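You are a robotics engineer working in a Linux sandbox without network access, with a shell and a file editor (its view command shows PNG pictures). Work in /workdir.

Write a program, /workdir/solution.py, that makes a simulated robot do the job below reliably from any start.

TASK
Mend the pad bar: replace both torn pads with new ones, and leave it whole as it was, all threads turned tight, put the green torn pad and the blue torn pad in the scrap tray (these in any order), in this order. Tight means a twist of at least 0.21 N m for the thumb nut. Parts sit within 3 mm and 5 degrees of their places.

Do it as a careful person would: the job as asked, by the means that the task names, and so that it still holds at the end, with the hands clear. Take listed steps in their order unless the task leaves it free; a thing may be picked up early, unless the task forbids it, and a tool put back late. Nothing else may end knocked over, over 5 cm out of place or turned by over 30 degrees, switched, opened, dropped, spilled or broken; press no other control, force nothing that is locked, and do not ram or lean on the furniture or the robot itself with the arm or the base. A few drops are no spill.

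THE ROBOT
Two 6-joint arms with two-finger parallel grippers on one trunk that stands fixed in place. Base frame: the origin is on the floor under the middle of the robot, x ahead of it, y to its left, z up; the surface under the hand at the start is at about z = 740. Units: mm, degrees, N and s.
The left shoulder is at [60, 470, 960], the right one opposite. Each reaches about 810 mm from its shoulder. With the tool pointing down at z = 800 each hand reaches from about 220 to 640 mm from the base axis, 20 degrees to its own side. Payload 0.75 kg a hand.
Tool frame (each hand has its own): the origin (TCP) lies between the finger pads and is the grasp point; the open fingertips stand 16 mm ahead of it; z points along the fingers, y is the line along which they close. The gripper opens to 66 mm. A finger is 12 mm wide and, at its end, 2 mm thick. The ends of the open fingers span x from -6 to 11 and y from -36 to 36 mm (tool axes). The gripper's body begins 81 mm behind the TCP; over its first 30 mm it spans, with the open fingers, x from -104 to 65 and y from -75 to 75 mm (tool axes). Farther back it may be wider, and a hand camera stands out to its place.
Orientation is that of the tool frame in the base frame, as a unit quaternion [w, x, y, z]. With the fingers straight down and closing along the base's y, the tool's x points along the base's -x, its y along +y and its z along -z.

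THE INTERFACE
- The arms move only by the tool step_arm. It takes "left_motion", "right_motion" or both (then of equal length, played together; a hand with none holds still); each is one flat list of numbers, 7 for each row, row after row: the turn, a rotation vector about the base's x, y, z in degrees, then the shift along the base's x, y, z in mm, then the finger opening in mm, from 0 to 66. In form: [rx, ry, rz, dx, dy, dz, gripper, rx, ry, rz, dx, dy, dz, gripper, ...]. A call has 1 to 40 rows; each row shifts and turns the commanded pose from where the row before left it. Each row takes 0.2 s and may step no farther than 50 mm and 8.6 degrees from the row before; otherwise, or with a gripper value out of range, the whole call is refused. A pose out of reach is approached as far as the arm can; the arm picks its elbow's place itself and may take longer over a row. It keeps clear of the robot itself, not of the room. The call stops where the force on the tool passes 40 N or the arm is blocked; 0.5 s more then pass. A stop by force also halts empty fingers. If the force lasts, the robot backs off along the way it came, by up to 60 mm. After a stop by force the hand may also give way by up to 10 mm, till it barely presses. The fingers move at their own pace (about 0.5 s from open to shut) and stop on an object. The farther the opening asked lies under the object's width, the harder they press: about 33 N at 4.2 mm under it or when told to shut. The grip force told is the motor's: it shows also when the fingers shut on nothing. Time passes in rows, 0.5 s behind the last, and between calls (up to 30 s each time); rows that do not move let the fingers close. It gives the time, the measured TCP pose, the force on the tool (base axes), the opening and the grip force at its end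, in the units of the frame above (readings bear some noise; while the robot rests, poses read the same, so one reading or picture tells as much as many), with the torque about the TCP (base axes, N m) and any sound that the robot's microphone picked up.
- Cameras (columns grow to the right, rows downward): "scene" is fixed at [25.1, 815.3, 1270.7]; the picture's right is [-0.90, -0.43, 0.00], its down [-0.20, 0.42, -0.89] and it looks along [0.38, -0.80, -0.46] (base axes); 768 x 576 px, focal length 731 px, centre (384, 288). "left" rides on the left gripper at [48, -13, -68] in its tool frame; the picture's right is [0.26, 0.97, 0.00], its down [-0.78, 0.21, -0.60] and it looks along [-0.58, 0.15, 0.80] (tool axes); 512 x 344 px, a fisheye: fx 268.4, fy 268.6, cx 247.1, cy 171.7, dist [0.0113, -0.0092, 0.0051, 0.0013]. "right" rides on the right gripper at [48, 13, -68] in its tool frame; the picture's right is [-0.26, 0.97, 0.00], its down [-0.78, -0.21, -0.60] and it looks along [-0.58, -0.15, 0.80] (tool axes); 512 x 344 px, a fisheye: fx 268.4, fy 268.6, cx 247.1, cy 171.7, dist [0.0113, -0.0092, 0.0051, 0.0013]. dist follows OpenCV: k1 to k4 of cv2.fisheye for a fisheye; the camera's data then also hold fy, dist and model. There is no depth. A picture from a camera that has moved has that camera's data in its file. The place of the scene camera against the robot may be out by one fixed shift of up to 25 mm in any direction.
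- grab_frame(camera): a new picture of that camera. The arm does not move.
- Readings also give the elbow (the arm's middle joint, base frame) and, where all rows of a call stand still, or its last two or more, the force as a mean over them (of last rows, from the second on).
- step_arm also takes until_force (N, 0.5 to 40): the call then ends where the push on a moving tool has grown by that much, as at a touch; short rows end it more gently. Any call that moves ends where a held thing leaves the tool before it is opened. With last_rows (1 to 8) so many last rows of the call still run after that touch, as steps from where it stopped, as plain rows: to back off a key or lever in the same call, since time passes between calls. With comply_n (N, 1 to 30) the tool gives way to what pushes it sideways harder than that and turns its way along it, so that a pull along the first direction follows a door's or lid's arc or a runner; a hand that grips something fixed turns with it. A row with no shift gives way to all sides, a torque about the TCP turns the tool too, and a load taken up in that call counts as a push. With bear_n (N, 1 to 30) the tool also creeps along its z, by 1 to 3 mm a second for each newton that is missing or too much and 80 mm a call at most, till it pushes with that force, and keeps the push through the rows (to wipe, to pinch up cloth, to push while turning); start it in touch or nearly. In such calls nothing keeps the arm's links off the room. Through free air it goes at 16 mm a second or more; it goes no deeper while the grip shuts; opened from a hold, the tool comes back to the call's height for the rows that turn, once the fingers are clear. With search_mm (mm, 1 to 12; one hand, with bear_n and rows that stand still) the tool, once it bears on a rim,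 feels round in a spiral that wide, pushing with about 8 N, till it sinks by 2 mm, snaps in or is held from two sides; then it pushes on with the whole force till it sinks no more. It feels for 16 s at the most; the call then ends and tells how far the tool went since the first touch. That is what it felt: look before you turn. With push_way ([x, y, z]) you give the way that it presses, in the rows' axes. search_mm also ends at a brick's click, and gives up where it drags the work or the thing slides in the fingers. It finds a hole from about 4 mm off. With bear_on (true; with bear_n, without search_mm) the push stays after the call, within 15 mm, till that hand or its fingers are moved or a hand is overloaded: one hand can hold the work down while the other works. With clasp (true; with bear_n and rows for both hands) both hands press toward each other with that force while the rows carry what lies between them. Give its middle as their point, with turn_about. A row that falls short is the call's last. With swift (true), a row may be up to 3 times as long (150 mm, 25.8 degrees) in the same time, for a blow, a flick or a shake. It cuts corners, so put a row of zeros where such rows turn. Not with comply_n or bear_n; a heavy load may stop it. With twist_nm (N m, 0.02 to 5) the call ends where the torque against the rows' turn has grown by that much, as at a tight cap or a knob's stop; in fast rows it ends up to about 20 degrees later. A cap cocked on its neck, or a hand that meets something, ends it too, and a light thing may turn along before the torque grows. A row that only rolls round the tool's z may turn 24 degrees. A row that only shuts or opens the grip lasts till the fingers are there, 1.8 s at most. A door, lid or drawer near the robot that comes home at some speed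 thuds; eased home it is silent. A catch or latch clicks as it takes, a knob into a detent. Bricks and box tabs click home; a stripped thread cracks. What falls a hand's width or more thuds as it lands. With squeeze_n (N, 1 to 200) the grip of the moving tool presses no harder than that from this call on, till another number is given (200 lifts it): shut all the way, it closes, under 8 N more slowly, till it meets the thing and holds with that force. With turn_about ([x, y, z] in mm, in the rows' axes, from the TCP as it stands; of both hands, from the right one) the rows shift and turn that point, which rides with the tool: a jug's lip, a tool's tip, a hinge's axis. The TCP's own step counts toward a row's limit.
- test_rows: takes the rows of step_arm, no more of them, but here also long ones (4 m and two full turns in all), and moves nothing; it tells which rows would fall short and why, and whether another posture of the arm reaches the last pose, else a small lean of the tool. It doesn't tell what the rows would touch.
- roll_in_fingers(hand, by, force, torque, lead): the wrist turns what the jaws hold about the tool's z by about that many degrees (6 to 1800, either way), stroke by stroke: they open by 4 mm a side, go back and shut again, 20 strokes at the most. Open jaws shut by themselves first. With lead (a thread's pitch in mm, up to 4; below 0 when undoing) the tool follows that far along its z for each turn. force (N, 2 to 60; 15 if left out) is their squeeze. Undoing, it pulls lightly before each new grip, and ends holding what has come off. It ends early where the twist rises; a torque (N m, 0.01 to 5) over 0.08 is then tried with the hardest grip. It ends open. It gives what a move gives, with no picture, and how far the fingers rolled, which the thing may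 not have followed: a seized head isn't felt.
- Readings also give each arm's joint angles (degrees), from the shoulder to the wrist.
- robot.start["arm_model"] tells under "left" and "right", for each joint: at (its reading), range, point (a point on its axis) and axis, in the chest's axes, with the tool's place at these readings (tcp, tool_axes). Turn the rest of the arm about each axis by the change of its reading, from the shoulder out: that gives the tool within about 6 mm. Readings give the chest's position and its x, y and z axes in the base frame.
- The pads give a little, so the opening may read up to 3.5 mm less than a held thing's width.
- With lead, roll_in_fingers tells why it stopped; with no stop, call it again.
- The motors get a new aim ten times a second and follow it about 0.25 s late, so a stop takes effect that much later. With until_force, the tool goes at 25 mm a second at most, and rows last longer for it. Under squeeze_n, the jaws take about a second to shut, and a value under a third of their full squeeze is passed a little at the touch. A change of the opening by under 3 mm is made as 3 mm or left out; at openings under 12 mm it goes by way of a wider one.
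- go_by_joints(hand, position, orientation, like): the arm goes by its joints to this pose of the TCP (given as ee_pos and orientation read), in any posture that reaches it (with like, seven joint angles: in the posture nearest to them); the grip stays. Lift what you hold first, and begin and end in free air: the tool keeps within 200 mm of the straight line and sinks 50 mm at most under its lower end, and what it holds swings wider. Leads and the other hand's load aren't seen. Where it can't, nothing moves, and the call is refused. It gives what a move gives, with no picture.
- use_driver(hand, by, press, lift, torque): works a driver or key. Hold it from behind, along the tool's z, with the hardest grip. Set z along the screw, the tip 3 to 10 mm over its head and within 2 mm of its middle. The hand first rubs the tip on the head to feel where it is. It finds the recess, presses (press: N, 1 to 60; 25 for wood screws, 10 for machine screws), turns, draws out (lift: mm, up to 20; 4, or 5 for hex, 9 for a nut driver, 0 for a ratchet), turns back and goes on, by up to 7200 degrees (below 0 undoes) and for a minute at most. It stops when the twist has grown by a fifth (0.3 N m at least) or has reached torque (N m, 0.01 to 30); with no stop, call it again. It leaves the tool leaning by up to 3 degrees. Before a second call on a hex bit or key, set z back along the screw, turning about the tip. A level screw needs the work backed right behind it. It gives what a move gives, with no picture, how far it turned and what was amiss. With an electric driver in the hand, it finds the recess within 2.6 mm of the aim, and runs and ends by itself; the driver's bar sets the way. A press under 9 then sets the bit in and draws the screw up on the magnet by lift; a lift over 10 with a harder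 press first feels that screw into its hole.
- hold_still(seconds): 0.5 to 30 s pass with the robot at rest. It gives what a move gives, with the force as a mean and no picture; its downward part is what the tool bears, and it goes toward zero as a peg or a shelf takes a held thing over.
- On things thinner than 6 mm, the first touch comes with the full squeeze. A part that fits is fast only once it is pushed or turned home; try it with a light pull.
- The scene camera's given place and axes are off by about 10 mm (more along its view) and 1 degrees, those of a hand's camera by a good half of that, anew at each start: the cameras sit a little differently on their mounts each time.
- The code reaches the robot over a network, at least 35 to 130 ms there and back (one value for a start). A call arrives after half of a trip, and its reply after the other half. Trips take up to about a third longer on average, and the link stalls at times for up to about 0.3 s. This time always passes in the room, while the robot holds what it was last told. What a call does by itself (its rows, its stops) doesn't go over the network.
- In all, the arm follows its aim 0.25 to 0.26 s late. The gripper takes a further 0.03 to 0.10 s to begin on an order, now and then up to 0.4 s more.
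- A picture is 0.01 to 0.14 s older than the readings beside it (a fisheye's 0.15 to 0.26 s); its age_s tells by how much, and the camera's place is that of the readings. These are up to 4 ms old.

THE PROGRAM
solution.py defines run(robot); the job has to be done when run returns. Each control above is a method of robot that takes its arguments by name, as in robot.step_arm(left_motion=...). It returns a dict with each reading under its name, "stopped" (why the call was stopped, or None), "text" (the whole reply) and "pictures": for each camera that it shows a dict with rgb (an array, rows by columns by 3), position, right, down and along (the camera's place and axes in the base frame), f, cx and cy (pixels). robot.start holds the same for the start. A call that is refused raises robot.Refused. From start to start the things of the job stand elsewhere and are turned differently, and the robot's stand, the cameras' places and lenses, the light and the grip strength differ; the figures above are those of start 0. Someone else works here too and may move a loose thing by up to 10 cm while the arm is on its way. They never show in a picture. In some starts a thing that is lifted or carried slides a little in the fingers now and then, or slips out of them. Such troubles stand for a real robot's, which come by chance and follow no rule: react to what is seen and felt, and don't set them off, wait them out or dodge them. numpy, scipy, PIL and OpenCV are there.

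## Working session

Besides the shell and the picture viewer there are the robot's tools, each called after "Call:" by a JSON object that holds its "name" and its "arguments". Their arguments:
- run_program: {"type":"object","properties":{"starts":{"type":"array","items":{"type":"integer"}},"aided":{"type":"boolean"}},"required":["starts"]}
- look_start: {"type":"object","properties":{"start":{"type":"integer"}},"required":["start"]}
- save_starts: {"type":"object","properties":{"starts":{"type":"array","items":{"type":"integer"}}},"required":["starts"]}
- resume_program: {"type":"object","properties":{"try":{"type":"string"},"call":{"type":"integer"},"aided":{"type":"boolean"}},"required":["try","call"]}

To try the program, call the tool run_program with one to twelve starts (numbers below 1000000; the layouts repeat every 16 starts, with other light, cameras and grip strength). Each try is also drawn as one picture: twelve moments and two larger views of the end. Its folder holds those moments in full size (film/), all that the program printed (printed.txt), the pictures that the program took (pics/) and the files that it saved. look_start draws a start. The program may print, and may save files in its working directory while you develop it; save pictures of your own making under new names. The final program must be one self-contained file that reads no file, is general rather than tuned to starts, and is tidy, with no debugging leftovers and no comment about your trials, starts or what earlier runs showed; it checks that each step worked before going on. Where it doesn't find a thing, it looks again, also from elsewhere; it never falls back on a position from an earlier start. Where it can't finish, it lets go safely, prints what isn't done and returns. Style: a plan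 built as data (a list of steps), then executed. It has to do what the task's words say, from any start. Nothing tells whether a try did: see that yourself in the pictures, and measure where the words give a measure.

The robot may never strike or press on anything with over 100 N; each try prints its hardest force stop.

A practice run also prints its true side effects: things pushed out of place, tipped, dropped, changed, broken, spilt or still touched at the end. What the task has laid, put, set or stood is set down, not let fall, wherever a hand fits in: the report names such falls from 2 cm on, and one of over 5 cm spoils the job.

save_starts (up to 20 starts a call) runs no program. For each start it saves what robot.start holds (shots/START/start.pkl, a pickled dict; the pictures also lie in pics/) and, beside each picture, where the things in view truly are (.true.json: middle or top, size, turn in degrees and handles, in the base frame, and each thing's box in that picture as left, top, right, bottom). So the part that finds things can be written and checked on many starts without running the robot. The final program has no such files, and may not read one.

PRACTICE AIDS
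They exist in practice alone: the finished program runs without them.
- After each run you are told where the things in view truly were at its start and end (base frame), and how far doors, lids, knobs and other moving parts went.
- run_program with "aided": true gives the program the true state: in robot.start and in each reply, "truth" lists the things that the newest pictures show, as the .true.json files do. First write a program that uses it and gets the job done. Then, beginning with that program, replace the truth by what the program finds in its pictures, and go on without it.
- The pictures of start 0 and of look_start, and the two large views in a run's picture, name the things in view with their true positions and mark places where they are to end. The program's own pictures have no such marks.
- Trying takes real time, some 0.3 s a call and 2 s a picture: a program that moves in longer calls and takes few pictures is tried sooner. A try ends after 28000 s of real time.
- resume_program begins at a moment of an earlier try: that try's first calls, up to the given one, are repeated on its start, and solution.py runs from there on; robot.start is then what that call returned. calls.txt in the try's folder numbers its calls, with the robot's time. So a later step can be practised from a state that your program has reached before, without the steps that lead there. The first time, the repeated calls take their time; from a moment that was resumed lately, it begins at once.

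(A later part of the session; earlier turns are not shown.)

```bash
cd /workdir; cat dev/p4_bench.py
```

```text
# ---------------------------------------------------------------- what is where, and what can be reached

AREA = np.array([(150, -550), (850, 700)])  # the part of the table that is searched
CELL = 5
LEANS = (0, -8, 8, -14, 14, -20, 20, -26, 26, -32)
SLANT = 42  # the most that a hand slants, to right a thing that has fallen


def upward(hand):
    """The steepest way along which open fingers come and go."""
    way = Z - hand[:3, 1] * hand[2, 1]
    return way / norm(way)


def effort(arm, hands, rise):
    """How unwelcome these poses are to an arm, which is least exact stretched out, folded up or twisted."""
    spans = hands[..., :3, 3] - HAND * hands[..., :3, 2] - arm.shoulder
    far, near = np.maximum(norm(spans, axis=-1), norm(spans + Z * rise, axis=-1)), norm(spans[..., :2], axis=-1)
    twisted = wrap(heading(hands[..., :3, 1]) - 90 - heading(spans))
    cost = (np.maximum(far - 500, 0) / 55) ** 2 + (np.maximum(320 - near, 0) / 55) ** 2 + (twisted / 130) ** 2
    elbow = np.arccos(np.minimum(norm(spans, axis=-1) / 610, 1)) - np.arctan2(spans[..., 2], near)
    forearm = spans * (1, 1, 0) * (np.cos(elbow) / near)[..., None] - Z * np.sin(elbow)[..., None]
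    wrist = np.degrees(np.arccos(np.clip((forearm * hands[..., :3, 2]).sum(-1), -1, 1)))
    cost += (np.maximum(45 - wrist, 0) / 8) ** 2 + (np.maximum(STAND[0] + 90 - hands[..., 0, 3], 0) / 25) ** 2
    return np.where((far < REACH[1] - 1) & (near > REACH[0] + 1) & (abs(twisted) < 166), cost, np.inf)


def cheapest(costs, count=None):
    """The indices of the finite costs, the lowest first."""
    order = np.argsort(costs, axis=None)[:count]
    return zip(*np.unravel_index(order[np.isfinite(costs.flat[order])], costs.shape))


def cover(clouds):
    """A chart of the table that marks the cells under each cloud of points."""
    chart = np.zeros((AREA[1] - AREA[0]) // CELL, np.uint8)
    for points in clouds:
        cells = np.rint((points[:, :2] - AREA[0]) / CELL).astype(np.int32)
        cv2.fillConvexPoly(chart, cv2.convexHull(cells[:, ::-1]), 1)
    return chart


def footprints(things):
    return cover(apply(thing.T, thing.kind.points) for thing in things)


def lookup(chart, points):
    cells = np.rint((points - AREA[0]) / CELL).astype(int).clip(0, np.subtract(chart.shape, 1))
    return chart[cells[..., 0], cells[..., 1]]


class Bench:
    """The things on the table: finding them in pictures, and choosing grasps and places for them."""

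    def __init__(self, arms):
        self.arms = arms
        self.things = all_things()
        self.bar = self.things["bar"]
        self.floor = None  # the cells of the table on which nothing unknown stands
        self.kept = 0      # those that the small parts leave free for the plate
        self.whim = 0      # how much chance goes into the choice of a grasp, so that one that has failed is not repeated
        self.rng = np.random.default_rng(0)

    def standing(self, *left_out):
        left_out += tuple(arm.load for arm in self.arms)
        return [thing for thing in self.things.values() if thing.place != LOST and thing not in left_out]

    def bodies(self, *left_out):
        return [body for thing in self.standing(*left_out) for body in thing.bodies()]

    def seat(self, thing):
        return shift(z=min(thing.undone / TURNS, 1) * THREAD) @ self.bar.T @ thing.seat

    def room(self, points, *left_out):
        """How far the points keep from the table, the robot's stand and the berths of the things."""
        return min([points[:, 2].min() - TABLE_Z, np.maximum(points[:, 0] - AREA[0, 0], points[:, 2] - STAND[1] + 30).min()]
                   + [clearance(points, thing.bodies()) - thing.kind.berth for thing in self.standing(*left_out)])

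    # ---- finding

    def landmarks(self, view):
        """The bodies whose places are sure, and all others."""
        firm = [thing for thing in self.standing() if thing.firm]
        return [body for thing in firm for body in thing.bodies()], self.bodies(*firm) + view.held()

    def localise(self, view, *options):
        """Corrects the arm that took the picture by the parts of the bar that it shows."""
        return view.arm.localise(view, *self.landmarks(view), *options)

    def flex(self, view):
        """The motion from where a hand is read to where the bar shows it. In contact, an arm bends beyond its motors."""
        fit = fit_bodies([view], *self.landmarks(view), view.hand[:3, 3], [3, 3, 3, 1, 1, 1], (20, 10, 5, 3, 3))
        self.note("flex", self.bar, 0, fit)
        if fit.found < 30 or fit.share < .3:
            raise Trouble("the bar is not to be seen")
        return inv(fit.D)

    def align(self, views):
        """Ties an arm, however wrong it may be so far, to the whole bar; gives how many of the pictures showed that."""
        def sight(view):
            return search([view.update().expect([])], BASE.marks, *AREA, TABLE_Z, range(-45, 46, 3), 4)

        count = 0
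        for view in sorted(views, key=lambda view: -sight(view)[1]):
            T, score = sight(view)
            if score > .45 and self.bar.T is None:
                for thing in self.things.values():
                    if thing.seat is not None and not thing.name.startswith("new"):
                        thing.T, thing.place, thing.firm = T @ thing.seat, IN_BAR, True
            if score > .45 and view.arm.doubt is DOUBT:
                view.arm.realign(self.bar.T @ inv(T))
                T = self.bar.T
            guesses = [self.bar.T @ inv(T)] * int(score > .45) + [np.eye(4)] * (view.arm.doubt is not DOUBT)
            count += any(self.localise(view, (15, 15, 10, 5, 3, 3), guess) for guess in guesses)
        return count

    def recentre(self):
        """Moves all that is reckoned so that the shoulders lie as near as can be to their given places."""
        given, found = np.array([(arm.points[1], arm.shoulder) for arm in self.arms]).transpose(1, 0, 2) * (1, 1, 0)
        D = shift(*given.mean(0)) @ yawed(heading(given[0] - given[1]) - heading(found[0] - found[1])) @ shift(*-found.mean(0))
        for arm in self.arms:
            arm.realign(D)
        for thing in self.standing():
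            thing.T = D @ thing.T

    def sight(self, thing, views, low, high):
        """The pose between low and high in which a thing that stands on the table suits the pictures best, and its score."""
        kind = thing.kind
        taken = footprints([other for other in self.standing(thing) if kind.radius < other.kind.radius * 1.1])
        return search([view.update().expect(self.bodies(thing)) for view in views], kind.marks, low, high, TABLE_Z,
                      kind.yaws(np.degrees(kind.grain / kind.radius)), kind.grain, lambda cells: 1 - lookup(taken, cells))

    def find(self, thing, views, within=None):
        """Finds a thing that stands on the table, anywhere or within so far of where it was."""
        kind = thing.kind
        T, score = self.sight(thing, views, *(AREA if within is None else (thing.T[:2, 3] - within, thing.T[:2, 3] + within)))
        prior = [2 * kind.grain, 2 * kind.grain, 2, .5, .5, 3 * np.degrees(kind.grain / kind.radius)]
        fit = fit_bodies(views, thing.bodies(T), self.bodies(thing) + views[0].held(), T[:3, 3], prior, (8, 5, 3, 3))
        self.note("find", thing, score, fit)
        if score < .45 or fit.found < 15 or fit.share < .3:
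            return False
        self.stand(thing, fit.D @ T)
        return True

    def stand(self, thing, T):
        """Takes it that a thing stands on the table at about T. What is in the tray goes with it."""
        T = level(T if thing.T is None else thing.kind.nearest(T, thing.T), TABLE_Z)
        for other in self.standing() if thing.kind is TRAY else ():
            if other.place == IN_TRAY:
                other.T = T @ inv(thing.T) @ other.T
        thing.put(T, ON_TABLE)

    def judge(self, thing, T):
        """Takes it that a thing lies at T, and sets down what sort of place that is."""
        if thing.kind is TRAY or tilt(T) < 5 and T[2, 3] < TABLE_Z + 4 and not self.in_tray(T):
            return self.stand(thing, T)
        off = gap(thing.kind.nearest(self.bar.T @ thing.seat, T), T)
        turn = tilt(T) if thing.kind is NUT else norm(off[3:])
        if norm(off[:2]) < 5 and turn < 2 + 300 / thing.kind.radius and abs(off[2]) < thing.kind.entry + 10:
            return thing.put(T, IN_BAR)
        scrapped = thing.name.startswith("torn") and self.in_tray(T) and T[2, 3] < TABLE_Z + 35
        thing.put(T, IN_TRAY if scrapped else ASTRAY)

    def guesses(self, thing, views, low, high):
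        """Poses in which the thing's colours suit the pictures: a few each upright, upside down and turned anyhow."""
        kind, rng = thing.kind, self.rng
        low, high = np.r_[low, TABLE_Z - 4], np.r_[high, TABLE_Z + STUD_TOP + kind.radius / 2 + 10]
        step = np.cbrt(np.prod(high - low) / 5e5)
        cells = np.stack(np.meshgrid(*(np.arange(a, b, step) for a, b in zip(low, high)), indexing="ij"), -1)
        shape, cells, skin, middle = cells.shape[:3], cells.reshape(-1, 3), kind.skin(rng), Z * kind.height / 2
        tallies = sum(votes(view, cells, skin, partial(lookup, self.floor)) for view in views) / len(views)
        tallies[:, cells[:, 2] < TABLE_Z - step / 2] = -1
        odds, size = np.maximum(tallies.max(0), 1e-3).astype(float) ** 4, kind.cloud[-1] - middle

        def score(poses):
            total = -poses[:, 2, 3] / 500
            for tally, points in zip(tallies, skin.values()):
                at = np.rint(((points - middle) @ poses[:, :3, :3].transpose(0, 2, 1) + poses[:, None, :3, 3] - low) / step)
                total += tally[np.ravel_multi_index(np.moveaxis(at.astype(int), -1, 0), shape, mode="clip")].mean(1) / len(skin)
            return total

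        for parts, tipping in (((0, 0, 1, 1), 0), ((1, 1, 0, 0), 0), ((1, 1, 1, 1), 1)):
            poses = np.tile(np.eye(4), (12000, 1, 1))
            poses[:, :3, :3] = Rotation.from_quat(rng.normal(size=(len(poses), 4)) * parts).as_matrix()
            poses[:, :3, 3] = rng.choice(cells, len(poses), p=odds / odds.sum())
            turns = np.array([tipping, tipping, 1]) / np.sqrt(size @ size - size ** 2)
            poses = climb(score, poses[np.argsort(-score(poses))[:200]], turns, rng) @ shift(*-middle)
            for _ in range(3 + tipping):
                for T in poses[:1]:
                    yield kind.nearest(T, thing.T)
                    poses = poses[[norm(gap(T, kind.nearest(other, T)) / np.repeat([5, 15], 3)) > 1 for other in poses]]

    def discover(self, thing, views, within=None):
        """The pose of a thing that may lie anyhow and on anything, from pictures taken from several sides, or None."""
        kind, views, best = thing.kind, [view.update().expect(self.bodies(thing)) for view in views], (0, None)
        low, high = AREA if within is None else thing.middle[:2] + np.c_[list(BOTH)] * (within + kind.radius)
        for T in [self.sight(thing, views, low, high)[0], *(self.guesses(thing, views, low, high) if kind.grips else ())]:
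            turn, flat = 3 + 150 / kind.radius, abs(T[2, 2]) > .9999
            prior = [3, 3, 3, 1, 1, turn] if flat else [3, 3, 3, turn, turn, turn]
            fit = fit_bodies(views, thing.bodies(T), self.bodies(thing), apply(T, Z * kind.height / 2), prior, (6, 4, 3, 3))
            self.note("  guess", thing, tilt(T), fit)
            merit = fit.found * fit.share ** 2 * (1.3 if flat else 1)
            sunk = apply(fit.D @ T, kind.points)[:, 2].min() < TABLE_Z - 4.5
            if fit.found >= 15 and fit.share > .4 and merit > best[0] and not sunk:
                best = merit, kind.nearest(fit.D @ T, thing.T)
        return best[1]

    def refit(self, thing, view, T, spread, axes=np.eye(3)):
        """The pose near T at which a picture shows the thing, or None. The spread is given along these axes."""
        axes = np.kron(np.eye(2), axes)
        prior = axes @ np.diag(np.square(spread)) @ axes.T
        starts = [T @ yawed(yaw) for yaw in ((0, 15, -15, 30) if thing.kind is NUT else [0])]
        pivot = apply(T, Z * thing.kind.pinch[2])
        spans = (20, 12, 6, 3, 3) if view.arm.load else (10, 5, 3, 3)
        hold = view.arm.hold if view.arm.load is thing else None
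        others = self.bodies(thing) + (view.held() if hold is None else [])
        fit, T = max(((fit_bodies([view], thing.bodies(start, hold), others, pivot, prior, spans), start)
                      for start in starts), key=lambda pair: pair[0].share)
        self.note("refit", thing, 0, fit)
        return fit.D @ T if fit.found >= 12 and fit.share > .45 else None

    def note(self, *what):
        pass

    def map_floor(self, views):
        like, shown = layer([view.update().expect([]) for view in views], plane(*AREA, CELL), TABLE_Z, "table")
        seen = ((like * shown).max(0) > .5).astype(np.uint8)
        known = cv2.dilate(footprints(self.standing()), np.ones((9, 9)))
        self.floor = cv2.morphologyEx(seen | known, cv2.MORPH_CLOSE, np.ones((3, 3)))
        self.floor[[0, -1]] = self.floor[:, [0, -1]] = 0

    def vacant(self, view, thing, T):
        """Whether a picture shows bare table round a place for the thing. What is not bare is taken off the map."""
        near = cv2.dilate(cover([apply(T, thing.kind.points)]), np.ones((7, 7))) > 0
        u, shown = view.expect([]).shows(np.c_[plane(*AREA, CELL)[near], np.full(near.sum(), TABLE_Z)])
        covered = shown & (cast(view, self.bodies(), u)[0] < 0) & (view.suits(u, COLOUR["table"]) < .1)
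        self.note("vacant", thing, float(covered.sum()), None)
        if covered.sum() > 12:
            self.floor[near] &= ~covered
        return covered.sum() <= 12

    # ---- choosing

    def rise(self, thing, T):
        """How far a thing has to be lifted straight up from T to be free."""
        return 10 + (thing.kind.entry if T[2, 3] > TABLE_Z + BASE_TOP - 5 else 0)

    def opening(self, thing, T):
        """How far the fingers open round a thing at T: in the tray, no farther than needed."""
        return thing.kind.width[1] + 5 if self.in_tray(T) else thing.kind.opening

    def allows(self, arm, thing, T, G):
        """Whether the hand fits round the thing at T in the grasp G, and can come and go."""
        hands = [shift(z=z) @ T @ G for z in (0, self.rise(thing, T))]
        points = np.vstack([hand_points(hand, self.opening(thing, T)) for hand in hands])
        return self.room(points, thing) > 0 and all(arm.posture(hand) is not None for hand in hands)

    def ways(self, thing, poses, start=None):
        """(cost, arm, grasp, pose) for each grasp that suits the thing at one of the poses and at start, cheapest first."""
        grasps, leans = zip(*((thing.kind.grasp(yaw, lean), lean) for yaw, lean in product(thing.kind.grips, LEANS)))
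        grasps = np.array(grasps)[:, None]
        costs = np.abs(leans)[:, None] / 7
        for ends in [poses] if start is None else [poses, [start]]:
            costs = costs + [effort(arm, np.array(ends) @ grasps, self.rise(thing, ends[0])) for arm in self.arms]
        costs, wanted = costs + self.rng.uniform(0, self.whim, (*costs.shape[:2], 1)), {}
        for a, g, i in cheapest(costs):
            arm, G = self.arms[a], grasps[g, 0]
            if (a, g) not in wanted:
                wanted[a, g] = start is None or self.allows(arm, thing, start, G)
            if wanted[a, g] and self.allows(arm, thing, poses[i], G):
                wanted[a, g] = False
                yield costs[a, g, i], arm, G, poses[i]

    def onward(self, thing, goals):
        """The best ways to take a thing to one of the goals, wherever it may come from."""
        return [way[:3] for way in islice(self.ways(thing, goals), 12)]

    def spot(self, arm, thing, G, onward):
        """The cost and pose of a free place for the thing in the grasp G, where one of the onward ways can take it up."""
        kind = thing.kind
        taken = footprints(self.standing(thing)) | (self.kept if kind in (NUT, SPACER) else 0)
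        space = cv2.distanceTransform(self.floor & ~taken, cv2.DIST_L2, 5) * CELL
        cells, turns = plane(*AREA, 3 * CELL).reshape(-1, 2), np.arange(-180, 180, 15)
        spots = np.repeat([[yawed(heading(thing.T[:3, 0]) + turn)] for turn in turns], len(cells), 1)
        spots[..., :2, 3], spots[..., 2, 3] = cells, TABLE_Z
        sole = kind.cloud[kind.cloud[:, 2] == 0]
        margin = np.array([lookup(space, cells[:, None] + sole @ T[:2, :3].T).min(1) for T in spots[:, 0]])
        costs = np.where(margin < 15, np.inf, (np.maximum(50 - margin, 0) / 17) ** 2) + effort(arm, spots @ G, 10) / 2
        costs += (norm(cells - thing.T[:2, 3], axis=1) + abs(turns[:, None]) * (1 + kind.radius / 60)) / (150 - kind.radius / 2)
        costs += self.rng.uniform(0, self.whim, len(cells))
        far = {hand: norm(cells - hand.shoulder[:2], axis=1) for hand in self.arms}
        # Where both hands reach is kept free for passing things over.
        shared = np.clip(REACH[1] + 90 + kind.radius / 2 - far[self.arms[1 - self.arms.index(arm)]], 0, 120) / 25
        costs = costs + [cost + effort(taker, spots @ grasp, 10) / 2 + (np.maximum(far[taker] - 520, 0) / 35) ** 2
                         + shared * (taker is arm) for cost, taker, grasp in onward]
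        for leeway, fine in ((12, 0), (3, 4)):
            for way, turn, cell in cheapest(costs, 600):
                if all(self.allows(hand, thing, shift(*off) @ spots[turn, cell], grasp)
                       for off, (hand, grasp) in product(ring(leeway, 0, 4), [(arm, G), onward[way][1:]])):
                    return costs[way, turn, cell] + fine, spots[turn, cell]
        return np.inf, None

    def route(self, thing, goals):
        """The arm, grasp and end of the thing's next move toward one of the goals; with none, to any free place."""
        for _, *way in self.ways(thing, goals, thing.T) if goals else ():
            return way
        onward, best = self.onward(thing, goals) if goals else [], (np.inf,)
        for count, (cost, arm, G, _) in enumerate(self.ways(thing, [thing.T]) if onward or not goals else ()):
            if cost + 1 + count > best[0]:
                break
            more, spot = self.spot(arm, thing, G, onward or [(0, arm, G)])
            if cost + more < best[0]:
                best = cost + more, arm, G, spot
        if best[0] == np.inf:
            thing.place = ASTRAY if thing.place == ON_TABLE else thing.place
            raise Trouble(f"no hand can move the {thing.name}")
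        return best[1:]

    def rescue(self, thing):
        """The arm and grasp for a thing that lies astray. The plate can also be taken by a web between its holes."""
        kind = thing.kind
        yaws, ys = ((0, 90, 180, 270), (0, -64, 64)) if kind is PLATE else (kind.grips, [0])
        grasps = np.array([shift(y=y) @ kind.grasp(yaw, lean) for y, yaw, lean in product(ys, yaws, range(-180, 180, 10))])
        hands = thing.T @ grasps
        hands[:, 2, 3] += [np.clip(TABLE_Z - hand_points(hand, kind.opening)[:, 2].min(), 0, 6) for hand in hands]
        slant, against = (np.degrees(np.arccos(np.clip(-T[:, 2, 2], -1, 1))) for T in (hands, grasps))
        costs = np.where(slant > SLANT, np.inf, slant / 12 + against / 30 + np.maximum(against - SLANT, 0) / 8)
        costs += abs(hands[:, 2, 1]) * 6 + (abs(grasps[:, 1, 3]) / 25 + abs(grasps[:, 1, 1]) if kind is PLATE else 0)
        costs = costs + [effort(arm, hands, 30) + self.rng.uniform(0, self.whim, len(hands)) for arm in self.arms]
        best = (np.inf,)
        for a, g in cheapest(costs, 150):
            arm, way = self.arms[a], [shift(*upward(hands[g]) * far) @ hands[g] for far in (0, 12, 25)]
            points = np.vstack([hand_points(hand, kind.opening) for hand in way])
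            room = min(self.room(points, thing), clearance(points, thing.bodies()) - 1)
            cost = costs[a, g] + max(3 - room, 0)
            if room > -4 and cost < best[0] and all(arm.posture(hand) is not None for hand in way):
                best = cost, arm, inv(thing.T) @ hands[g]
        if best[0] == np.inf:
            thing.place = LOST
            raise Trouble(f"no hand gets at the {thing.name}")
        return best[1:]

    def landing(self, arm):
        """A free pose on the table for an arm's load, tipped only where the hand cannot slant enough to right it."""
        thing, G = arm.load, inv(arm.hold)
        axis, against = np.cross(Z, G[:3, 2]), 180 - tilt(G)
        for slant, onward in product((SLANT, 30, 15), (self.onward(thing, self.seats(thing)), [])):
            lie = pose(rot(axis / (norm(axis) + 1e-9) * max(against - slant, 0)))
            lie = shift(z=-apply(lie, thing.kind.points)[:, 2].min()) @ lie
            grasp = shift(z=max(1 - hand_points(lie @ G, thing.kind.opening)[:, 2].min(), 0)) @ lie @ G
            spot = self.spot(arm, thing, grasp, onward or [(0, arm, grasp)])[1]
            if spot is not None:
                return spot @ lie
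        raise Trouble(f"there is no place for the {thing.name}")

    def keep_place(self, thing):
        """Chooses a place for the thing, and keeps small parts off that and off the way there."""
        ends = thing.T, self.route(thing, [])[2]
        self.kept = cover([np.vstack([apply(T, thing.kind.points) for T in ends])])

    def seats(self, thing):
        """The thing's seat, at each turn at which it fits there. The plate keeps its way round."""
        step = {PLATE.period: 360, 0: 30}.get(thing.kind.period, thing.kind.period if thing.kind is not NUT else 30)
        return [self.seat(thing) @ yawed(yaw) for yaw in range(0, 360, step)]

    def tray_places(self, thing):
        """Free poses in the tray, as low as a hand gets there; in an empty tray, they leave room for another pad."""
        tray = self.things["tray"]
        inside = [other for other in self.standing(thing, tray) if other.place == IN_TRAY]
        bodies = [body for other in inside + [tray] for body in other.bodies()]
        places = [tray.T @ shift(x, y, TRAY_FLOOR) @ yawed(yaw) for x, y, yaw in
                  product(range(-44, 45, 11), range(-22, 23, 11), range(0, 90, 15)) if inside or abs(x) > 30]
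        sides = thing.kind.cloud[thing.kind.cloud[:, 2] > 5]
        places = [T @ yawed(yaw) for T in places if clearance(apply(T, sides), bodies) > 7 for yaw in range(0, 360, 90)]
        for height in (0, 8, 16, 24):
            goals = [shift(z=height) @ T for T in places]
            if goals and next(self.ways(thing, goals), None):
                return goals
        raise Trouble(f"no hand gets the {thing.name} into the tray")

    def in_tray(self, T):
        return (abs((inv(self.things["tray"].T) @ T)[:2, 3]) < (66, 41)).all()

    def sweep(self, nut):
        """How to turn a nut on its stud: the arm, its lean, and the lowest yaw and the width of a stroke."""
        seat, best = self.bar.T @ nut.seat, (np.inf,)
        for lean, arm in product([lean for lean in LEANS if lean <= 0], self.arms):
            middle = heading(seat[:3, 3] - arm.shoulder)
            at = shift(*seat[:3, 3])
            for arc in (300, 240, 180, 120, 60) if lean == 0 else (120, 60):
                grasps = [NUT.grasp(middle + turn, lean) for turn in np.linspace(-arc / 2 - 5, arc / 2 + 5, arc // 20 + 1)]
                cost = effort(arm, at @ grasps, 15).max() - (arc / 260) ** 2 + abs(lean) / 5 + 60 / arc
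                if cost < best[0] and all(self.allows(arm, nut, at, G) for G in grasps):
                    best = cost, arm, lean, middle - arc / 2, arc
        if best[0] == np.inf:
            raise Trouble(f"no hand can turn the {nut.name}")
        return best[1:]
```

```bash
cd /workdir; cat dev/p0_doc.py dev/p1_core.py
```

```text
"""Mends the pad bar: takes it apart, replaces the two torn pads, puts it together tight and scraps the torn pads.

The arms are soft and their readings are off by millimetres and degrees, so all is measured with the hand cameras:
models of the things are fitted to the edges in each picture, and the bar, which is fixed to the table, is the
landmark by which each arm's errors are learnt. The plan is the list PLAN at the end of the file.
"""
from contextlib import suppress
from dataclasses import dataclass
from functools import partial
from itertools import islice, product

import cv2
import numpy as np
from numpy.linalg import inv, norm
from scipy.spatial import ConvexHull
from scipy.spatial.transform import Rotation

# ---------------------------------------------------------------- rigid motions (mm, degrees)

X, Y, Z = np.eye(3)
DOWN = np.diag([-1.0, 1.0, -1.0])


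class Trouble(Exception):
    """A step did not work."""


class Stopped(Trouble):
    """An arm has met something, or has lost its load."""


def rot(vector):
    return cv2.Rodrigues(np.radians(np.asarray(vector, float)))[0]


def rotvec(R):
    return Rotation.from_matrix(R).as_rotvec(degrees=True)


def pose(R=np.eye(3), p=(0, 0, 0)):
    T = np.eye(4)
    T[:3, :3], T[:3, 3] = R, p
    return T


def shift(x=0.0, y=0.0, z=0.0):
    return pose(p=(x, y, z))


def apply(T, points):
    return np.asarray(points, float) @ T[:3, :3].T + T[:3, 3]


def yawed(angle):
    return pose(rot(Z * angle))


def twist(x, pivot):
    """The motion that turns by x[3:] about pivot and then shifts by x[:3]."""
    R = rot(x[3:])
    return pose(R, pivot + np.asarray(x[:3]) - R @ pivot)


def gap(A, B):
    """Shift and turn that lead from pose A to pose B."""
    return np.r_[B[:3, 3] - A[:3, 3], rotvec(B[:3, :3] @ A[:3, :3].T)]


def heading(v):
    return np.degrees(np.arctan2(v[..., 1], v[..., 0]))


def wrap(angle, period=360.0):
    return (angle + period / 2) % period - period / 2


def level(T, z):
    """T set upright at height z."""
    return shift(*T[:2, 3], z) @ yawed(heading(T[:3, 0]))


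def tilt(T):
    return np.degrees(np.arccos(np.clip(T[2, 2], -1, 1)))


# ---------------------------------------------------------------- pictures

# Middle and spread of log red/green, log blue/green and log brightness (spread down, up), balanced on the table mat.
COLOURS = {
    "table": ((-.17, -.13, 0.0), (.063, .056, .4, .3)),
    "green": ((-.37, -1.05, -.25), (.15, .45, .8, .6)),
    "red": ((.65, -.11, -.25), (.3, .13, .8, .6)),
    "blue": ((-.25, .40, -.25), (.14, .2, .8, .6)),
    "white": ((.025, -.07, .25), (.07, .07, .45, .4)),
    "wood": ((.17, -.32, -.15), (.095, .14, .8, .55)),
    "yellow": ((.16, -1.0, .05), (.12, .5, .7, .45)),
    "black": ((.01, .01, -1.05), (.12, .12, .7, .45)),
    "metal": ((.02, -.04, .1), (.08, .08, .6, .6)),
    "chrome": ((.01, -.05, -.4), (.085, .085, 1.1, 1.1)),
}
COLOUR = {name: i for i, name in enumerate([*COLOURS, "any"])}
MAT_RGB = np.float32([118, 142, 123])


class View:
    """A picture with its camera's pose and, for each pixel, how well it suits each colour."""

    def __init__(self, picture, T=None):
        self.rgb = picture["rgb"]
        self.h, self.w = self.rgb.shape[:2]
        axes = np.array([picture["right"], picture["down"], picture["along"]]).T
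        self.T = pose(axes, picture["position"]) if T is None else T
        self.dist = picture.get("dist")
        self.f = np.array([picture["f"], picture.get("fy", picture["f"])])
        self.c = np.array([picture["cx"], picture["cy"]])
        smooth = cv2.GaussianBlur(self.rgb.astype(np.float32), (0, 0), 0.7)
        a, b, _ = self.tints(smooth)
        mat = (abs(a + b + .33) < .18) & (abs(a - b + .05) < .35) & (smooth[..., 1] > 50)
        self.img = smooth * MAT_RGB / (np.median(smooth[mat], 0) if mat.sum() > 500 else MAT_RGB)
        a, b, light = self.tints(self.img)
        vivid = np.minimum(1.145 / (1 + 20 / np.maximum(self.img.mean(2), 1)), 1)  # colours fade in the shade
        like = np.dstack([np.exp(-.5 * (((a - m[0] * vivid) / s[0]) ** 2 + ((b - m[1] * vivid) / s[1]) ** 2
                                        + ((light - m[2]) / np.where(light < m[2], s[2], s[3])) ** 2))
                          for m, s in COLOURS.values()])
        like /= like + .25 * like.max(2, keepdims=True) + .003
        self.like = np.dstack([like, np.full_like(a, .8)]).astype(np.float16)
        self.clear = np.ones((self.h // 4, self.w // 4), bool)
        self.known = self.depth = None

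    @staticmethod
    def tints(img):
        log = np.log(img + 10)
        return log[..., 0] - log[..., 1], log[..., 2] - log[..., 1], np.log((img.mean(2) + 10) / 138)

    def bend(self, angle):
        return np.polyval([*self.dist[::-1], 1], angle * angle)

    def pixel(self, points):
        p = (points - self.T[:3, 3]) @ self.T[:3, :3]
        if self.dist is None:
            return self.c + self.f * p[..., :2] / np.maximum(p[..., 2:], 1e-3)
        r = np.hypot(p[..., 0], p[..., 1]) + 1e-9
        angle = np.minimum(np.arctan2(r, p[..., 2]), 1.6)
        return self.c + self.f * p[..., :2] * (angle * self.bend(angle) / r)[..., None]

    def ray(self, pixels):
        m = (np.asarray(pixels, float) - self.c) / self.f
        r = norm(m, axis=-1) + 1e-9
        angle = np.arctan(r)
        if self.dist is not None:
            for _ in range(5):
                angle = r / self.bend(angle)
        d = np.concatenate([m * (np.sin(angle) / r)[..., None], np.cos(angle)[..., None]], -1)
        return d @ self.T[:3, :3].T

    def at_height(self, pixels, z):
        d = self.ray(pixels)
        return self.T[:3, 3] + d * ((z - self.T[2, 3]) / np.minimum(d[..., 2], -1e-3))[..., None]

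    def inside(self, u, margin=4):
        lit = norm((u - self.c) / self.f, axis=-1) < 1.08
        return lit & (u > margin).all(-1) & (u[..., 0] < self.w - 1 - margin) & (u[..., 1] < self.h - 1 - margin)

    def lattice(self):
        """Every fourth pixel of every fourth row."""
        return np.indices(self.clear.shape).reshape(2, -1).T[:, ::-1] * 4 + 1.5

    def coarse(self, chart, u):
        x, y = np.moveaxis((u / 4).astype(int), -1, 0)
        return chart.reshape(self.clear.shape)[y.clip(0, self.h // 4 - 1), x.clip(0, self.w // 4 - 1)]

    def mask(self, bodies):
        """Marks the part of the picture that these bodies hide."""
        hidden = cast(self, bodies, self.lattice())[0].reshape(self.clear.shape) >= 0
        self.clear = cv2.dilate(hidden.astype(np.uint8), np.ones((3, 3))) == 0

    def expect(self, bodies):
        """Works out which colour is to be expected where, and how far off, if only these bodies stand on the table."""
        who, self.depth = cast(self, bodies, self.lattice())
        self.known = np.array([solid.colour for solid, _ in bodies] + [COLOUR["table"]])[who]
        return self

    def shows(self, points):
        """The points' pixels, and whether neither the hand nor what is expected hides them."""
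        u = self.pixel(points)
        near = norm(points - self.T[:3, 3], axis=-1) < self.coarse(self.depth, u) + 3
        return u, self.inside(u) & self.coarse(self.clear, u) & near

    def suits(self, u, colour):
        x, y = np.moveaxis(np.rint(u).astype(int), -1, 0)
        return self.like[y.clip(0, self.h - 1), x.clip(0, self.w - 1), colour].astype(np.float32)


class Solid:
    """A convex body of one colour, with upright bores (y, radius). Only a traced outline is sought in pictures."""

    def __init__(self, points, colour=None, traced=True, bores=()):
        self.points, self.tint, self.bores = np.asarray(points, float), colour, bores
        self.colour = COLOUR.get(colour, -1)
        self.traced = traced and colour is not None
        hull = ConvexHull(self.points)
        self.planes, face = np.unique(hull.equations.round(6), axis=0, return_inverse=True)
        face = face.ravel()
        edges = np.array([(tri[k - 2], tri[k - 1], face[i], face[j])
                          for i, (tri, near) in enumerate(zip(hull.simplices, hull.neighbors))
                          for k, j in enumerate(near) if i < j and face[i] != face[j]])
        self.ends, self.faces = self.points[edges[:, :2]], edges[:, 2:]
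        self.middle = self.points.mean(0)
        self.radius = norm(self.points - self.middle, axis=1).max()

    def scaled(self, by):
        return Solid(self.points * by, self.tint, self.traced, self.bores)

    def hit(self, eye, rays):
        depth = np.full(len(rays), np.inf)
        m = self.middle - eye
        near = np.flatnonzero(m @ m - (rays @ m) ** 2 < self.radius ** 2)
        if len(near):
            slope = rays[near] @ self.planes[:, :3].T
            t = -(self.planes[:, :3] @ eye + self.planes[:, 3]) / np.where(slope == 0, 1e-12, slope)
            enter, leave = np.where(slope < 0, t, 0).max(1), np.where(slope >= 0, t, np.inf).min(1)
            met = (enter < leave) & (leave > 0)
            for y, radius in self.bores:
                off = [norm((eye + rays[near] * end[:, None] - Y * y)[:, :2], axis=1) for end in (enter, leave)]
                met &= np.maximum(*off) > radius
            depth[near] = np.where(met, enter, np.inf)
        return depth

    def distance(self, points):
        return np.max([(points @ self.planes[:, :3].T + self.planes[:, 3]).max(1)]
                      + [radius - norm(points[:, :2] - (0, y), axis=1) for y, radius in self.bores], 0)

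    def outline(self, eye, step):
        """Points on the outline, step radians apart, with their outward normals."""
        front = self.planes[:, :3] @ eye + self.planes[:, 3] > 0
        ends = self.ends[front[self.faces[:, 0]] != front[self.faces[:, 1]]]
        outward = ends.mean(1) - self.middle
        for (y, radius), z in product(self.bores, (self.points[:, 2].min(), self.points[:, 2].max())):
            rim = ring(radius, z, 36, (0, y))
            ends = np.vstack([ends, np.stack([rim, np.roll(rim, 1, 0)], 1)])
            outward = np.vstack([outward, (0, y, z) - rim])
        along, sight = ends[:, 1] - ends[:, 0], ends.mean(1) - eye
        normal = np.cross(sight, along)
        length = norm(normal, axis=1) / (sight ** 2).sum(1)
        normal *= (np.sign((normal * outward).sum(1)) / (norm(normal, axis=1) + 1e-12))[:, None]
        run = np.r_[0, np.cumsum(length)]
        at = np.arange(step / 2, run[-1], step)
        i = np.searchsorted(run, at) - 1
        return ends[i, 0] + along[i] * ((at - run[i]) / length[i])[:, None], normal[i]


def grid(xs, ys, zs):
    return np.array(list(product(xs, ys, zs)), float)


def ring(radius, z, count, at=(0, 0)):
    a = np.arange(count) * 2 * np.pi / count
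    return np.c_[at[0] + radius * np.cos(a), at[1] + radius * np.sin(a), np.full(count, z)]


def box(xs, ys, zs, colour=None, **options):
    return Solid(grid(xs, ys, zs), colour, **options)


def lathe(profile, colour=None, at=(0, 0), sides=24, **options):
    return Solid(np.vstack([ring(radius, z, sides, at) for radius, z in profile]), colour, **options)


def placed(solids, T):
    return [(solid, T) for solid in solids]


def cast(view, bodies, pixels):
    """Index of the body that each pixel shows (-1 for none) and its distance."""
    rays = view.ray(pixels)
    best, who = np.full(len(rays), np.inf), np.full(len(rays), -1)
    for i, (solid, T) in enumerate(bodies):
        depth = solid.hit((view.T[:3, 3] - T[:3, 3]) @ T[:3, :3], rays @ T[:3, :3])
        nearer = depth < best
        best[nearer], who[nearer] = depth[nearer], i
    return who, best


def clearance(points, bodies, limit=40.0):
    """How near the points come to the bodies (at most limit)."""
    for solid, T in bodies:
        near = norm(points - apply(T, solid.middle), axis=1) < solid.radius + max(limit, 0)
        if near.any():
            limit = min(limit, solid.distance((points[near] - T[:3, 3]) @ T[:3, :3]).min())
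    return limit


def visible_edges(view, bodies, others, step=4.0):
    """Outline points that should show, their normals in the picture and the colours inside and outside."""
    points, normals, owner = [], [], []
    for i, (solid, T) in enumerate(bodies):
        if solid.traced:
            p, n = solid.outline((view.T[:3, 3] - T[:3, 3]) @ T[:3, :3], step / view.f[0])
            points.append(apply(T, p))
            normals.append(n @ T[:3, :3].T)
            owner += [i] * len(p)
    points, normals, owner = np.vstack(points), np.vstack(normals), np.array(owner, int)
    u = view.pixel(points)
    shown = view.inside(u)
    points, normals, owner, u = points[shown], normals[shown], owner[shown], u[shown]
    tangent = view.pixel(points + 1e-3 * np.cross(normals, points - view.T[:3, 3])) - u
    n = tangent[:, ::-1] * (1, -1) / (norm(tangent, axis=1, keepdims=True) + 1e-12)
    n *= np.sign(((view.pixel(points + .1 * normals) - u) * n).sum(1))[:, None]
    everything = bodies + others
    colours = np.array([solid.colour for solid, _ in everything] + [COLOUR["table"]])
    on, behind, beyond = cast(view, everything, np.vstack([u - .3 * n, u - 2 * n, u + 2 * n]))[0].reshape(3, -1)
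    inner, outer = colours[owner], colours[beyond]
    keep = (on == owner) & (colours[behind] == inner) & (outer != inner) & (outer >= 0)
    return points[keep], n[keep], inner[keep], outer[keep]


def seek_edges(view, u, n, inner, outer, span):
    """Offsets along the normals to the best step from the inner to the outer colour, and which were found."""
    s = np.arange(-span - 3, span + 3.01, .5)
    line = u[:, None] + n[:, None] * s[:, None]
    across = (n[:, ::-1] * (-1, 1))[:, None]
    profile = sum(cv2.remap(view.img, (line + k * across).astype(np.float32), None, cv2.INTER_LINEAR,
                            borderMode=cv2.BORDER_REPLICATE) for k in (-1, 0, 1)) / 3
    slope = norm(profile[:, 2:] - profile[:, :-2], axis=2)[:, 4:-4]
    slope *= np.sqrt(np.maximum(90 / (profile.mean((1, 2)) + 5), 1))[:, None]
    a, b = view.suits(line, inner[:, None]), view.suits(line, outer[:, None])
    match = np.maximum(a[:, :-12], a[:, 2:-10]) * np.max([b[:, 10:-2], b[:, 12:], .35 * (1 - a[:, 12:])], 0)
    middle = slope[:, 1:-1]
    peak = (middle >= slope[:, :-2]) & (middle > slope[:, 2:]) & (middle > 4)
    score = peak * match * np.sqrt(np.minimum(middle, 25)) * np.exp(-.5 * (s[6:-6] / span) ** 2)
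    i, j = np.arange(len(u)), score.argmax(1)
    before, top, after = slope[i, j], slope[i, j + 1], slope[i, j + 2]
    offset = s[6:-6][j] + .25 * (after - before) / np.maximum(2 * top - before - after, 1e-6)
    return offset, peak[i, j] & (match[i, j] > .12)


class Fit:
    """Moves a model, against a prior, until its edges lie on those in one or more pictures.

    edges(D) gives (view, points, normals, inner, outer) for each picture, for the model moved by D.
    The prior is six standard deviations, or a covariance, of shift and turn about pivot.
    """

    def __init__(self, edges, pivot, prior, spans):
        prior = np.asarray(prior, float)
        weight = inv(prior if prior.ndim == 2 else np.diag(prior ** 2))
        pivot = np.array(pivot, float)
        self.x, self.D, self.info = np.zeros(6), np.eye(4), np.zeros((6, 6))
        self.found, self.share = 0, 0.0
        for span in spans:
            matches, total = [], 0
            for view, points, n, inner, outer in edges(self.D):
                total += len(points)
                if len(points):
                    u = view.pixel(points)
                    offset, ok = seek_edges(view, u, n, inner, outer, span)
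                    matches.append((view, apply(inv(self.D), points[ok]), n[ok], ((u * n).sum(1) + offset)[ok]))
            if sum(len(m[1]) for m in matches) < 6:
                return

            def misses(x):
                D = twist(x, pivot)
                return np.concatenate([(v.pixel(apply(D, p)) * n).sum(1) - goal for v, p, n, goal in matches])

            for scale in np.geomspace(span, max(span / 6, .6), 6):
                r = misses(self.x)
                J = np.column_stack([(misses(self.x + e) - r) * 100 for e in np.eye(6) * .01])
                Jw = J.T / (1 + (r / scale) ** 2) ** 2 / max(scale, 1) ** 2
                self.info = Jw @ J
                self.x = self.x - np.linalg.solve(self.info + weight, Jw @ r + weight @ self.x)
            self.D = twist(self.x, pivot)
        self.found = int((abs(misses(self.x)) < 1.2).sum())
        self.share = self.found / total


def fit_bodies(views, bodies, others, pivot, prior, spans=(10, 5, 3)):
    def edges(D):
        moved = [(solid, D @ T) for solid, T in bodies]
        return [(view, *visible_edges(view, moved, others + view.fingers())) for view in views]

    return Fit(edges, pivot, prior, spans)


def layer(views, cells, z, colour):
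    """For each picture, how well the cells at height z suit a colour, and whether it shows them.

    The table's colour stands for whatever is expected behind the cells.
    """
    points = np.concatenate([cells, np.full_like(cells[..., :1], z)], -1)
    pixels, shown = zip(*(view.shows(points) for view in views))
    like = [view.suits(u, view.coarse(view.known, u) if colour == "table" else COLOUR[colour])
            for view, u in zip(views, pixels)]
    return np.array(like), np.array(shown)


def plane(low, high, step):
    return np.dstack(np.meshgrid(*(np.arange(a, b, step) for a, b in zip(low, high)), indexing="ij")).astype(float)


def search(views, marks, low, high, z, yaws, step, allowed=None):
    """The level pose between low and high at which groups of coloured marks suit the pictures best, and its score."""
    edge = int(max(norm(points[:, :2], axis=1).max() for _, points in marks) / step) + 2
    cells = plane(np.subtract(low, edge * step), np.add(high, edge * step), step)
    inner = cells[edge:-edge, edge:-edge]
    layers = {}
    for colour, points in marks:
        for height in set(points[:, 2]):
            like, shown = layer(views, cells, z + height, colour)
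            layers[colour, height] = ((like * shown).sum(0) + (.05 if colour == "table" else .02)) / (shown.sum(0) + .1)
    usable = 1 if allowed is None else allowed(inner)
    best = (None, -1)
    for yaw in yaws:
        score = usable
        for colour, points in marks:
            steps = np.rint(apply(yawed(yaw), points)[:, :2] / step).astype(int) + edge
            score = score * sum(layers[colour, height][i:i + inner.shape[0], j:j + inner.shape[1]]
                                for (i, j), height in zip(steps, points[:, 2])) / len(points)
        score = cv2.GaussianBlur(score, (3, 3), 0) ** (1 / len(marks))
        if score.max() > best[1]:
            best = shift(*inner[np.unravel_index(score.argmax(), score.shape)], z) @ yawed(yaw), score.max()
    return best


def votes(view, cells, colours, bare):
    """For each of a thing's colours and each point in space, how far a picture speaks for it or against it.

    What is to be expected says nothing, nor does what lies beyond the table. bare tells where that reaches.
    """
    u, shown = view.shows(cells)
    beyond = np.isinf(view.depth) & (bare(view.at_height(view.lattice(), TABLE_Z)[:, :2]) == 0)
    known = np.where(beyond, COLOUR["any"], view.known)
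    like = np.array([view.suits(u, colour) for colour in colours])
    like = np.minimum(like, np.maximum(1.1 - view.suits(u, view.coarse(known, u)), .4))
    vote = np.maximum(like, np.minimum(like.max(0), .4)) - .4
    return shown * np.minimum(vote, 3 * vote)


def climb(score, poses, turns, rng):
    """The poses after each has been nudged toward a better score, the best first. A nudge of 1 mm goes with these turns."""
    best = score(poses)
    for size in np.geomspace(12, .5, 150):
        steps = rng.normal(0, size, (len(poses), 6)) * (rng.random((len(poses), 6)) < .5)
        tried = poses.copy()
        tried[:, :3, :3] = poses[:, :3, :3] @ Rotation.from_rotvec(steps[:, 3:] * turns).as_matrix()
        tried[:, :3, 3] += steps[:, :3]
        scores = score(tried)
        poses[scores > best], best = tried[scores > best], np.maximum(scores, best)
    return poses[np.argsort(-best)]
```

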